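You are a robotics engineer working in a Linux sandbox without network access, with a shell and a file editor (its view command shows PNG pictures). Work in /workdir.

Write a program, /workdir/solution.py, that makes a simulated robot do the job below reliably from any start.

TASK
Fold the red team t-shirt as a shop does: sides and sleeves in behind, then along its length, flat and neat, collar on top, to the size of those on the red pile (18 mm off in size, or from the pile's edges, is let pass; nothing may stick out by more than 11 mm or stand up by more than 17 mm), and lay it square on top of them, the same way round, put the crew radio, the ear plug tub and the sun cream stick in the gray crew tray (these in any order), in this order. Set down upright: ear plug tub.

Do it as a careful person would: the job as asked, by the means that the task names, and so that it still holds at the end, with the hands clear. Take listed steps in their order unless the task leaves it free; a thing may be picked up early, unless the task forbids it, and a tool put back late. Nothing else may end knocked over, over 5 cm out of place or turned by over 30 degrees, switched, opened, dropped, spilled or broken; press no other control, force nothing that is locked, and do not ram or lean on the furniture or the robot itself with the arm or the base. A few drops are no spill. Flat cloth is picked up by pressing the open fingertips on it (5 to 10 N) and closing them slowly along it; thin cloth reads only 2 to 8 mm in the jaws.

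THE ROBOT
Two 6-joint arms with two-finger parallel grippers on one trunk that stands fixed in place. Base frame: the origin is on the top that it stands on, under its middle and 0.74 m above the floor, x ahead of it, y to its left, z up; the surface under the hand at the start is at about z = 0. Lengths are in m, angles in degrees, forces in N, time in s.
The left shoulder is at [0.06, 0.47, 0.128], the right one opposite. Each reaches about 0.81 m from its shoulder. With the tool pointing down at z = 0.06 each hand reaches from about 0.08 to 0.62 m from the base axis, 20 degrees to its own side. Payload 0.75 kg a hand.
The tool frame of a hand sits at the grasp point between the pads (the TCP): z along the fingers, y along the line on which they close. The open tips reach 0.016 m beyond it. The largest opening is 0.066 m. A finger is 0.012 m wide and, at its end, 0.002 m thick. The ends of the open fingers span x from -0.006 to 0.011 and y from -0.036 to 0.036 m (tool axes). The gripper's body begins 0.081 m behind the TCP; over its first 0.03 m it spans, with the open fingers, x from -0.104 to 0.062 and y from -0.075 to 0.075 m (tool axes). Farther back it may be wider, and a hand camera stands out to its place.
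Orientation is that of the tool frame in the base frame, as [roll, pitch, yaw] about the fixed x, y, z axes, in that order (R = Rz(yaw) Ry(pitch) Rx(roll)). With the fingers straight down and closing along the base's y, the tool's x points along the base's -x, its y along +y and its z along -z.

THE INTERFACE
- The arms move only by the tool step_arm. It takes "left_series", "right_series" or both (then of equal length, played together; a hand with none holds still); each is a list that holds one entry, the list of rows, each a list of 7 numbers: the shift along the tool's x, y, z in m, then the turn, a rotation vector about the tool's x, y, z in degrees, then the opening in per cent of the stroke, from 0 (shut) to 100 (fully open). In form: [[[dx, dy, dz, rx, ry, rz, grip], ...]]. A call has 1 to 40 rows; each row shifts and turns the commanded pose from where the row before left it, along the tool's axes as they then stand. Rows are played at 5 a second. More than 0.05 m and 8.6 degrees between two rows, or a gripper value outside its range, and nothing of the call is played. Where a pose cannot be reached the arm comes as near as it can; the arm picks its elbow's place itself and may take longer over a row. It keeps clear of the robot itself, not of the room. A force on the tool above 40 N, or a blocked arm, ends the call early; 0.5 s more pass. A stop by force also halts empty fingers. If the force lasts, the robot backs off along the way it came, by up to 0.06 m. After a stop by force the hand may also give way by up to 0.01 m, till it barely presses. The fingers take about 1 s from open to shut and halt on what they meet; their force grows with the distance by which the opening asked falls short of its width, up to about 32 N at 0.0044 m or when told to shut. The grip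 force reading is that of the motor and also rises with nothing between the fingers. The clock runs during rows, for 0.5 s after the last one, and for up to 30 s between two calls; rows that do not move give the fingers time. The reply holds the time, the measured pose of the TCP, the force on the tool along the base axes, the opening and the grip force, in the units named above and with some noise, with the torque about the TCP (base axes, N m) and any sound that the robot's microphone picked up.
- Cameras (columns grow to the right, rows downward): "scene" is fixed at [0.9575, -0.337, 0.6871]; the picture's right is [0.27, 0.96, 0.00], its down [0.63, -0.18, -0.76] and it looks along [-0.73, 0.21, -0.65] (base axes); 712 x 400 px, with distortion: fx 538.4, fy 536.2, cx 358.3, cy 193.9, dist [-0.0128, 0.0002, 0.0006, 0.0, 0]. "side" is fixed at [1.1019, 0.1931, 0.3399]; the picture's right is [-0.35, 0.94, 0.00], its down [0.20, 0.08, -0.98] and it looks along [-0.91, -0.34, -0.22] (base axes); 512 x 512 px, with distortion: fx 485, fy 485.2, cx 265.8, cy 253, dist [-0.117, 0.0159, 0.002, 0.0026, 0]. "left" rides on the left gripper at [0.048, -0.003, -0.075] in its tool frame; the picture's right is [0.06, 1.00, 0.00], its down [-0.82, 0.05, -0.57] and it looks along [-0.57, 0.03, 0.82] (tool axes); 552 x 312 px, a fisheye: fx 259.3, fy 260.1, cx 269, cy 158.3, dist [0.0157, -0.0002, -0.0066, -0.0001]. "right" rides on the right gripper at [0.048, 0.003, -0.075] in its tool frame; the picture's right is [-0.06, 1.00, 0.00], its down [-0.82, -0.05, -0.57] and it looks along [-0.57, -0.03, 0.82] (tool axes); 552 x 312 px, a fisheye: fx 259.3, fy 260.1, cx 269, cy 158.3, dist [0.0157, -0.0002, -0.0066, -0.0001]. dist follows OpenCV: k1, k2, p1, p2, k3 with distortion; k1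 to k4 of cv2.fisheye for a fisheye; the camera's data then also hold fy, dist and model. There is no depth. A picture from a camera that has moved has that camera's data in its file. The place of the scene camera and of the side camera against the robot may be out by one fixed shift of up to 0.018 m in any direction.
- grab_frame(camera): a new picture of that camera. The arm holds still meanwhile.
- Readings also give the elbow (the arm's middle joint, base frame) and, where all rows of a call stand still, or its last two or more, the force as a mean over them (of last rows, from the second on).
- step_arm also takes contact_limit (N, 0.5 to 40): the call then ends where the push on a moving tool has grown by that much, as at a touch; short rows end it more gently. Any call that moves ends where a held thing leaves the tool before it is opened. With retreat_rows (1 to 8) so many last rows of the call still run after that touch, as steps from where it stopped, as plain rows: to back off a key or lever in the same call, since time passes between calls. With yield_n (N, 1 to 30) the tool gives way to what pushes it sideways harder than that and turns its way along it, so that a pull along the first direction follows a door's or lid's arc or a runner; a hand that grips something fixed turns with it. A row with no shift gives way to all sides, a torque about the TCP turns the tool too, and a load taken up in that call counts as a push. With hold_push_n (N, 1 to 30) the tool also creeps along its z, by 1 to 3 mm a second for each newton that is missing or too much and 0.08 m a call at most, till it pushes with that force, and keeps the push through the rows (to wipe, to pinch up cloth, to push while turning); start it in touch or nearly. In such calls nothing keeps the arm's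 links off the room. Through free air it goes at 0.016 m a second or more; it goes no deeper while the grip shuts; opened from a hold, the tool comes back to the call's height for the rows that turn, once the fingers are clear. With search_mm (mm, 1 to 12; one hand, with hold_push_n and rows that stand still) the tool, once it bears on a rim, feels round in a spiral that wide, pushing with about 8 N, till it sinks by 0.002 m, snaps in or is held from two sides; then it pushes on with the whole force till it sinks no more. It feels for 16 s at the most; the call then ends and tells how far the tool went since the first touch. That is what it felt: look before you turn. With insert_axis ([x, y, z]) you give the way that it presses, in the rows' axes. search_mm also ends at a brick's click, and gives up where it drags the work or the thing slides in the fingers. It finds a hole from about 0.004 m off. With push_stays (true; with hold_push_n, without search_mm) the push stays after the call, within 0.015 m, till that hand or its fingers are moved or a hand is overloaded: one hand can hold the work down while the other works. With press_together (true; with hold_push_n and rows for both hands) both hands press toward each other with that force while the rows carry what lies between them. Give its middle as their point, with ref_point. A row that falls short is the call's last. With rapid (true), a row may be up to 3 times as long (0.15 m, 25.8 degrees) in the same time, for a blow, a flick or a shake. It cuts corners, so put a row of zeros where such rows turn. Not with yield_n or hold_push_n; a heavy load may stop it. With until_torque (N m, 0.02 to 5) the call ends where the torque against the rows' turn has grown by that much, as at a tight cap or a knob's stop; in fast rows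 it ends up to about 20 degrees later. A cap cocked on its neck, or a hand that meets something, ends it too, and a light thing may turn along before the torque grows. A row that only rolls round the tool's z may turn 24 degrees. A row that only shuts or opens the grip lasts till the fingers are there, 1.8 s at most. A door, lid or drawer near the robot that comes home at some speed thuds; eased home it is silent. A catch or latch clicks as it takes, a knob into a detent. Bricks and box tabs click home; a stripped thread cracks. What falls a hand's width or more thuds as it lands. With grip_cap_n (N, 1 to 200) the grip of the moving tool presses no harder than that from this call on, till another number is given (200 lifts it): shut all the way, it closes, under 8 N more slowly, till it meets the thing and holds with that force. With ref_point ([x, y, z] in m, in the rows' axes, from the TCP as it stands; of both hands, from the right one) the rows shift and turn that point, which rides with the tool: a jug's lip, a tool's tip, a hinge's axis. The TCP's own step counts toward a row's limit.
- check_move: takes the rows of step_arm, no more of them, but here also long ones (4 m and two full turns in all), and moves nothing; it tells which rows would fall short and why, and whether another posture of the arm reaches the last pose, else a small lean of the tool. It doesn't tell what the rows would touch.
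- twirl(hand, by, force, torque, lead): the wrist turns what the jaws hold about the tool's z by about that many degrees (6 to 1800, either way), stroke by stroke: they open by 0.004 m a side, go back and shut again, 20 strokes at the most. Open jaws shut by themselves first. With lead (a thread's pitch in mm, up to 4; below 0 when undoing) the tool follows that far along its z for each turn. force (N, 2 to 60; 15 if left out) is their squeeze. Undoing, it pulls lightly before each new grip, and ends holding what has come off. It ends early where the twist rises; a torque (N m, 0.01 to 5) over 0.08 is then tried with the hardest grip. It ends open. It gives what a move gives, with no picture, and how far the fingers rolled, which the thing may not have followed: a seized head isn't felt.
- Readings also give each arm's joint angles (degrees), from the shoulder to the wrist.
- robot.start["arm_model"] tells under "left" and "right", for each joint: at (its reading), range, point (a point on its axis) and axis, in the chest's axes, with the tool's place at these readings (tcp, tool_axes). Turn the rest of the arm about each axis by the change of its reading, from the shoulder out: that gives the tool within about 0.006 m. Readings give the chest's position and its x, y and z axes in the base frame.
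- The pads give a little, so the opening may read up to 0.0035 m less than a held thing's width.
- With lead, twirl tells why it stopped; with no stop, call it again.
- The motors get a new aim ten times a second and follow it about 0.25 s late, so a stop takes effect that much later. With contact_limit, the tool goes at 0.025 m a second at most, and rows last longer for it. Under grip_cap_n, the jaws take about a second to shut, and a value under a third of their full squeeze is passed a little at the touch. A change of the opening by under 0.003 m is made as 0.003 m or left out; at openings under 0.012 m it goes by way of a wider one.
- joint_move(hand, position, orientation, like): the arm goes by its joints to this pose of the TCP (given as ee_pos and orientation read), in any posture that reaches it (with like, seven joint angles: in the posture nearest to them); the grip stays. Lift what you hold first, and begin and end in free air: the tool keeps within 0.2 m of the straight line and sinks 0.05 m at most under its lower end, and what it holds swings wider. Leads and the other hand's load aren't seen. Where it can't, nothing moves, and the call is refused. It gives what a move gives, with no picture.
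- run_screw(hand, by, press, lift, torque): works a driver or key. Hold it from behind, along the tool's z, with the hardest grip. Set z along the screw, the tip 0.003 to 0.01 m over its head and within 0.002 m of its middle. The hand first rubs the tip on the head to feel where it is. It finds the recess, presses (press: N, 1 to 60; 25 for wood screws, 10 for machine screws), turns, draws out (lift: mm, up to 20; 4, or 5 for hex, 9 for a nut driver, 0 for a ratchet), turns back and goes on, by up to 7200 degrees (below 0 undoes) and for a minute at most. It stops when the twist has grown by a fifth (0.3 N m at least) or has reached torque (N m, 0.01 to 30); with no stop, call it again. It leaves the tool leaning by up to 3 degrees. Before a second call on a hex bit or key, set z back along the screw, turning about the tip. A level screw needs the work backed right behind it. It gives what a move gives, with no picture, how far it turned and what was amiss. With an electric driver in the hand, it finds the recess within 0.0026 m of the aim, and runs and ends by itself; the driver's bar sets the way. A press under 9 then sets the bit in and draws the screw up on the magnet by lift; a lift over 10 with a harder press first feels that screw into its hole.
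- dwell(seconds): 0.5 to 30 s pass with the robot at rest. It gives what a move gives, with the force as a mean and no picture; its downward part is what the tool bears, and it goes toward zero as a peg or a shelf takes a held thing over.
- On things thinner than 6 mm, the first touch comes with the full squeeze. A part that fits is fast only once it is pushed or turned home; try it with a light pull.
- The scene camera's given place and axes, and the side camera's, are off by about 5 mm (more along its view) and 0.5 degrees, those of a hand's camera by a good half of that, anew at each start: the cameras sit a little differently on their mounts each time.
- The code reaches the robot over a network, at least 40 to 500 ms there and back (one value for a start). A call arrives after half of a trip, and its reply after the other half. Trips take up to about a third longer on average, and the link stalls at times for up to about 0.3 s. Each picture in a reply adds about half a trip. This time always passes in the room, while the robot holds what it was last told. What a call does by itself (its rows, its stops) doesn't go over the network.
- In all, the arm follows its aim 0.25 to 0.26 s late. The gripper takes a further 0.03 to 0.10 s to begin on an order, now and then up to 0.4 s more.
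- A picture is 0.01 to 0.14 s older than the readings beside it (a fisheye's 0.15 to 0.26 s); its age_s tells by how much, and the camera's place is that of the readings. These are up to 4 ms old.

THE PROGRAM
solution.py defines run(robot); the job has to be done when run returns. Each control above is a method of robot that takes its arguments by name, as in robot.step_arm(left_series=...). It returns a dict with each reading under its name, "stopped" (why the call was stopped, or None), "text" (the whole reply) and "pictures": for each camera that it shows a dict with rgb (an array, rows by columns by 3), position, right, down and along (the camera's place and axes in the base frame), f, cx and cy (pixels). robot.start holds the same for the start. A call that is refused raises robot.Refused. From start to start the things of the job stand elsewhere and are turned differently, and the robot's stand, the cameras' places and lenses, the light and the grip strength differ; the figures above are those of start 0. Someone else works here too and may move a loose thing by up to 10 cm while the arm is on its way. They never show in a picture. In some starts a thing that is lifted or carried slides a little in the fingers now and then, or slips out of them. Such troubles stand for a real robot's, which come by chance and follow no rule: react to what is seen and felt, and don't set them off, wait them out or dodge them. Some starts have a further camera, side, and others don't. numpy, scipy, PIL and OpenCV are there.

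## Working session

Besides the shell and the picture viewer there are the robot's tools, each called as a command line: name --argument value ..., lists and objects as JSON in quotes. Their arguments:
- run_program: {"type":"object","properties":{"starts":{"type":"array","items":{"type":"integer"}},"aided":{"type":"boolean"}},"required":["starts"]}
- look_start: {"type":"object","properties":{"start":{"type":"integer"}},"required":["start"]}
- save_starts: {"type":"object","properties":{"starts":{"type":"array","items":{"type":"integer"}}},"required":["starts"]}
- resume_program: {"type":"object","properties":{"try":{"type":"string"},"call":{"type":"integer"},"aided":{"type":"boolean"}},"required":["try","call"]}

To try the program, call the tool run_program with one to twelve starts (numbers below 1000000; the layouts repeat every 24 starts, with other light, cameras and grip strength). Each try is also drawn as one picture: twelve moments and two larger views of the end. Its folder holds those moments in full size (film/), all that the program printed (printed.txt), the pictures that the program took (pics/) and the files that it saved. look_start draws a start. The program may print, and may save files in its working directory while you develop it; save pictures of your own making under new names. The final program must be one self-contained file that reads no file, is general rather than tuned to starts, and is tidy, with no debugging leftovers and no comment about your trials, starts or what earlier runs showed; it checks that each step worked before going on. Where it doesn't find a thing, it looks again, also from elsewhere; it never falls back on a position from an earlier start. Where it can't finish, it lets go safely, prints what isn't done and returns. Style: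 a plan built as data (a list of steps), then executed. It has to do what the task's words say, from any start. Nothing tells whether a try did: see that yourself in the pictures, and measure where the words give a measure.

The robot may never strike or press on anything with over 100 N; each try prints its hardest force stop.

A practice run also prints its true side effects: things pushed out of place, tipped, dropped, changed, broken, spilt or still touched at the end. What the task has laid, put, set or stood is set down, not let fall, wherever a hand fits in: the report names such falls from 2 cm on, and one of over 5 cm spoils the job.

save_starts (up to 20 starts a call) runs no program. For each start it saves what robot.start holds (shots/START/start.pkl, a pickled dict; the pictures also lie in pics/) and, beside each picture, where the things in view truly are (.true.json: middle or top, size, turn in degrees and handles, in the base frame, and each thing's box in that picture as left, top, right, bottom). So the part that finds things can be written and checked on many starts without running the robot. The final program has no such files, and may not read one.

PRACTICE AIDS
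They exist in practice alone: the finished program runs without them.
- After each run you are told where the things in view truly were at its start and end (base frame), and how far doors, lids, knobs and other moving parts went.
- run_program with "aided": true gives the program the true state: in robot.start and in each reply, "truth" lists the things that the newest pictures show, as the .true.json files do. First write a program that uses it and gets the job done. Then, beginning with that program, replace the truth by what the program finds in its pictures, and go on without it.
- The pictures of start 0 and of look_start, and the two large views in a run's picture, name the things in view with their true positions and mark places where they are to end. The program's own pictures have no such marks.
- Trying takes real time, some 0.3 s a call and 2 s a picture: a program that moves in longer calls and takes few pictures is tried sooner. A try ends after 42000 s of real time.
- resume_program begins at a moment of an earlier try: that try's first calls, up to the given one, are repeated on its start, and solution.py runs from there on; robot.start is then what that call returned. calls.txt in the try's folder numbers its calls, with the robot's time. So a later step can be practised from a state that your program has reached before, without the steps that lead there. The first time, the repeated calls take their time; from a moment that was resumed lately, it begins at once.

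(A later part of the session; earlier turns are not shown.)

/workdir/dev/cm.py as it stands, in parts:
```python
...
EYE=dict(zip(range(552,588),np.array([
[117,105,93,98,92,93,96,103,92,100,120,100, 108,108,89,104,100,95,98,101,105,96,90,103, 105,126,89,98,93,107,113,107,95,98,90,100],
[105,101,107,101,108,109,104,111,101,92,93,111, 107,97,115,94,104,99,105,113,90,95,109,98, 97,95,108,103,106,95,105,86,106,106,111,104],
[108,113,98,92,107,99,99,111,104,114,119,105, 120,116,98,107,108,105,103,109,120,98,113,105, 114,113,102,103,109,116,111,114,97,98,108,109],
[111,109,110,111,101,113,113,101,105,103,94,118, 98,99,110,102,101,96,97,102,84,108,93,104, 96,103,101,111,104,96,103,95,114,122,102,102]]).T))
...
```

View /workdir/view/fu146.png

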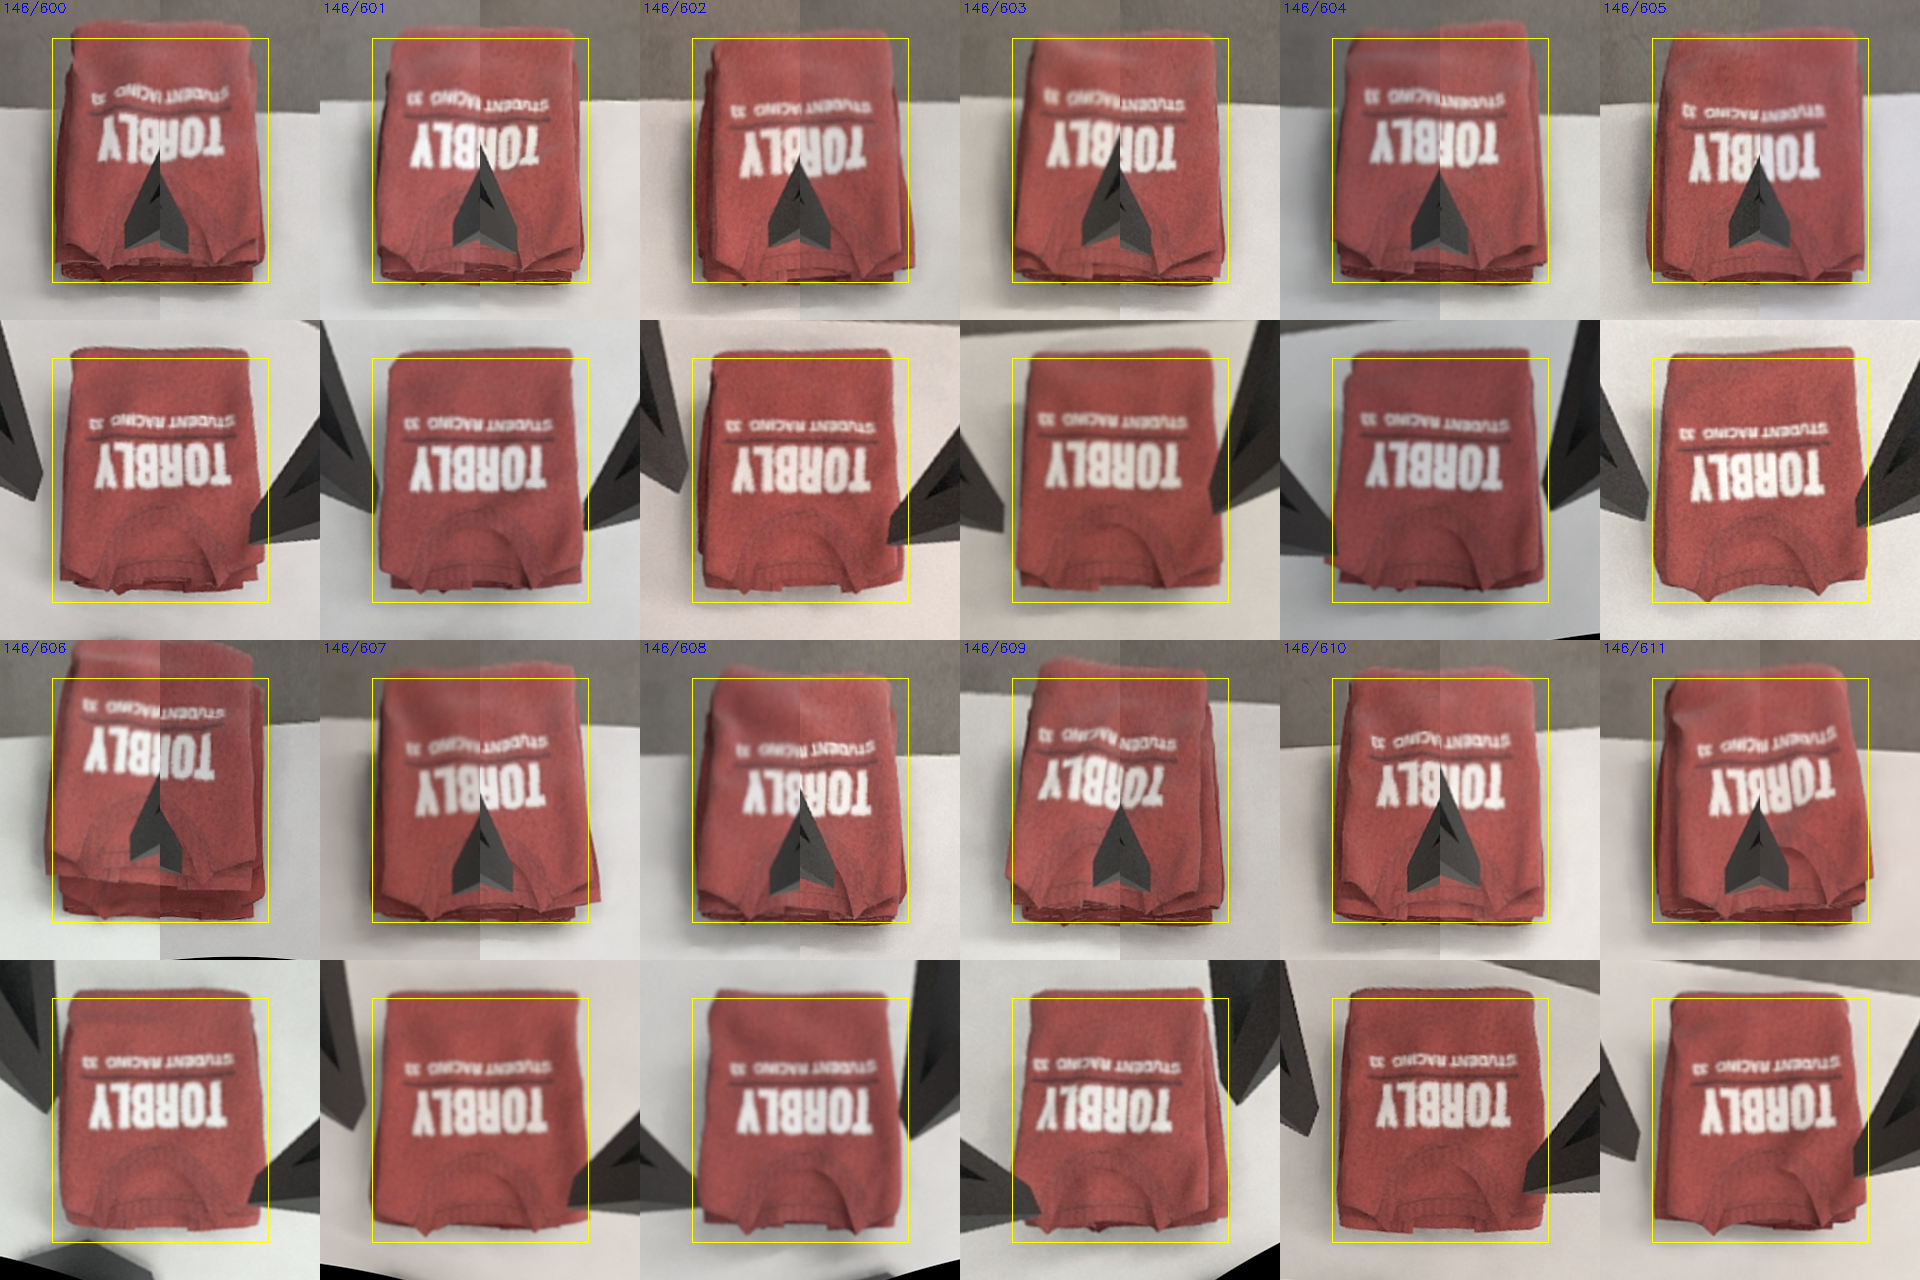

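View /workdir/view/zn.png

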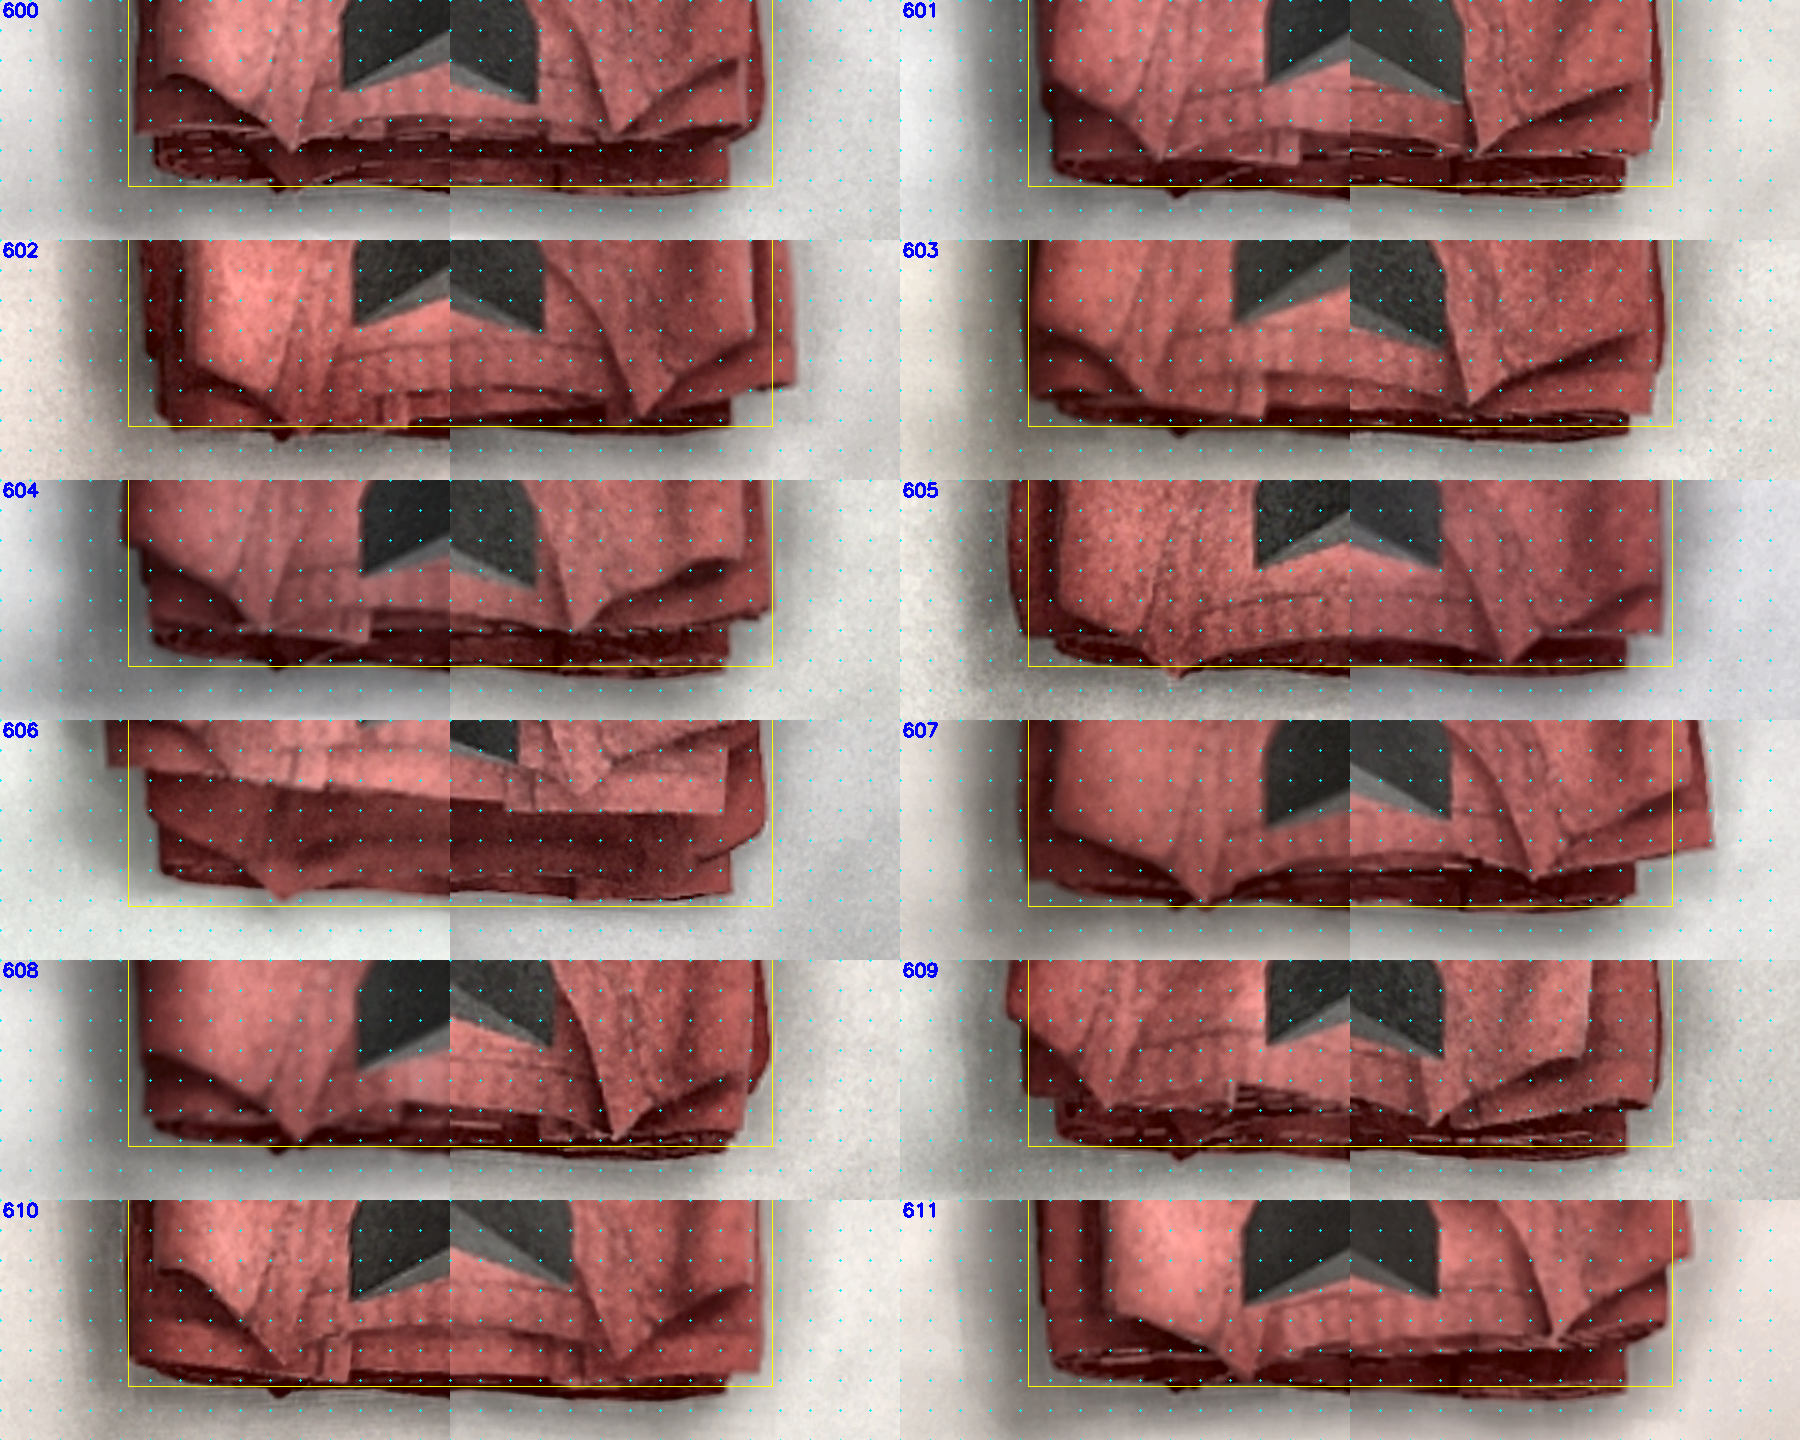

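```bash
cd /workdir
cat > dev/eye.py <<'E'
import numpy as np
from cm import EYE
EYE.update(zip(range(588,612),np.array([
[102,106,111,92,105,93,95,100,117,98,105,107,97,102,84,107,109,97,105,98,101,115,97,82],
[97,105,101,111,97,108,101,104,88,106,107,97,97,93,101,98,98,104,95,113,98,79,101,114],
[116,105,87,98,106,101,102,104,111,90,95,107,105,99,94,107,100,113,114,110,102,110,108,98],
[93,101,112,104,100,110,109,106,95,111,115,93,99,100,115,101,106,104,92,121,98,102,104,106]]).T))
E
export OMP_NUM_THREADS=1; time python3 dev/pr.py 140 143 144 145 146 | head -5; cut -c1-240 dev/fo.py
```

```text
/workdir/runs/145_start594 IndexError('list index out of range')
/workdir/runs/146_start603 IndexError('list index out of range')
140/552 long[-4.8 0.7 1.1 1.6 0.7] pack[-10.8 -45.5 -0.6 -27.7  0.3] pre2[22.1 19.6 -7.7 13.7 0.3] lay[ 86.8  2.3 -7.9 -77.1  0.4]
140/553 long[-4.1 10.6 -0.4 2.3 0.6] pack[ -8.3 -28.9 -2.8  4.1  0.3] pre2[-13.3 18.9  9.1 -12.6  0.3] lay[ 86.  5.3  2.1 -75.5  0.4]
140/554 long[-3.8 0.  1.7 5.3 0.7] pack[ -9.3 -32.6  1.6  9.8  0.3] pre2[ 7.1 -0.8 -16.1  4.5  0.2] lay[ 0.8 14.9 -8. -0.6 0.1]
# fo.py RUNS: the top shirt's shift as seen while the fold is held
import sys; sys.path.insert(0,'/workdir/dev')
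from rp import *
from tl import top
from multiprocessing import Pool
def one(d):
    rig,views=load(d)
    pairs=[(a,b) for a,b in zip(views,views[1:]) if a.camera=='left' and b.camera=='right' and b.n==a.n+1 and abs(tip(a)[1]-tip(b)[1])<8 and abs(tip(a)[0][2]-.2)<.012 and a.n>100]
    a,b=pairs[0]; yaw=(tip(a)[1]+tip(b)[1])/2; g=Frame(*((tip(a)[0]+tip(b)[0])/2)[:2],yaw).shifted(.15)
    pv=[v for v in views if v.n<a.n and v.camera=='left' and tip(v)[0][2]>.235][-1]
    p=fit_place([pv],RED,PILE_OUTLINE,g).values
    held=[v for v in views if v.n<a.n][-2:]; shifts=np.arange(-.02,.04,.001); seen=[]; ims=[]
    for v,side in zip(held,(1,-1)):
        line=[[p.at(.109+s,.078*side,PILE_HEIGHT-.008) for s in shifts]]; m=v.sample(v.mask(RED),line)[0]>.5; seen.append(shifts[m].max() if m.any() else -1)
        ims.append(top(cam(v),*p.at(-PILE_OFFSET,0)[:2],p.yaw,0.033))
    ims+=[top(cam(v),*p.at(-PILE_OFFSET,0)[:2],p.yaw,0.058) for v in (pairs[0][0],pairs[-1][0])]
    return f'{d[-3:]} seen {mm(seen)} look {mm(p.to_own(g.at(0,0)))} tips {[mm(p.to_own(tip(v)[0])) for v in held]}',np.hstack(ims)
if __name__=='__main__':
    R=Pool(2).map(one,[d for a in sys.argv[1:] for d in sorted(glob.glob(f'/workdir/runs/{a}*'))]); print(*[r[0] for r in R],sep='\n')
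    cv2.imwrite('/workdir/view/a.png',np.vstack([r[1] for r in R[:2]]))
real	7m36.094s
user	14m20.018s
sys	0m9.539s
```

```bash
cd /workdir; ls; ls src; wc -l src/*.py solution.py; cat src/[0-9]*.py | diff - solution.py && echo same
```

```text
__pycache__
dev
pics
runs
shots
solution.py
src
src_old1
src_old10
src_old11
src_old12
src_old13
src_old14
src_old15
src_old16
src_old17
src_old18
src_old2
src_old3
src_old4
src_old5
src_old6
src_old7
src_old8
src_old9
start0
view
00_head.py
10_geometry.py
20_arm.py
30_vision.py
40_calibrate.py
50_fold.py
60_pile.py
70_tray.py
80_plan.py
90_run.py
    27 src/00_head.py
    81 src/10_geometry.py
   209 src/20_arm.py
   206 src/30_vision.py
   162 src/40_calibrate.py
   160 src/50_fold.py
   275 src/60_pile.py
   340 src/70_tray.py
    34 src/80_plan.py
    33 src/90_run.py
  1527 solution.py
  3054 total
same
```

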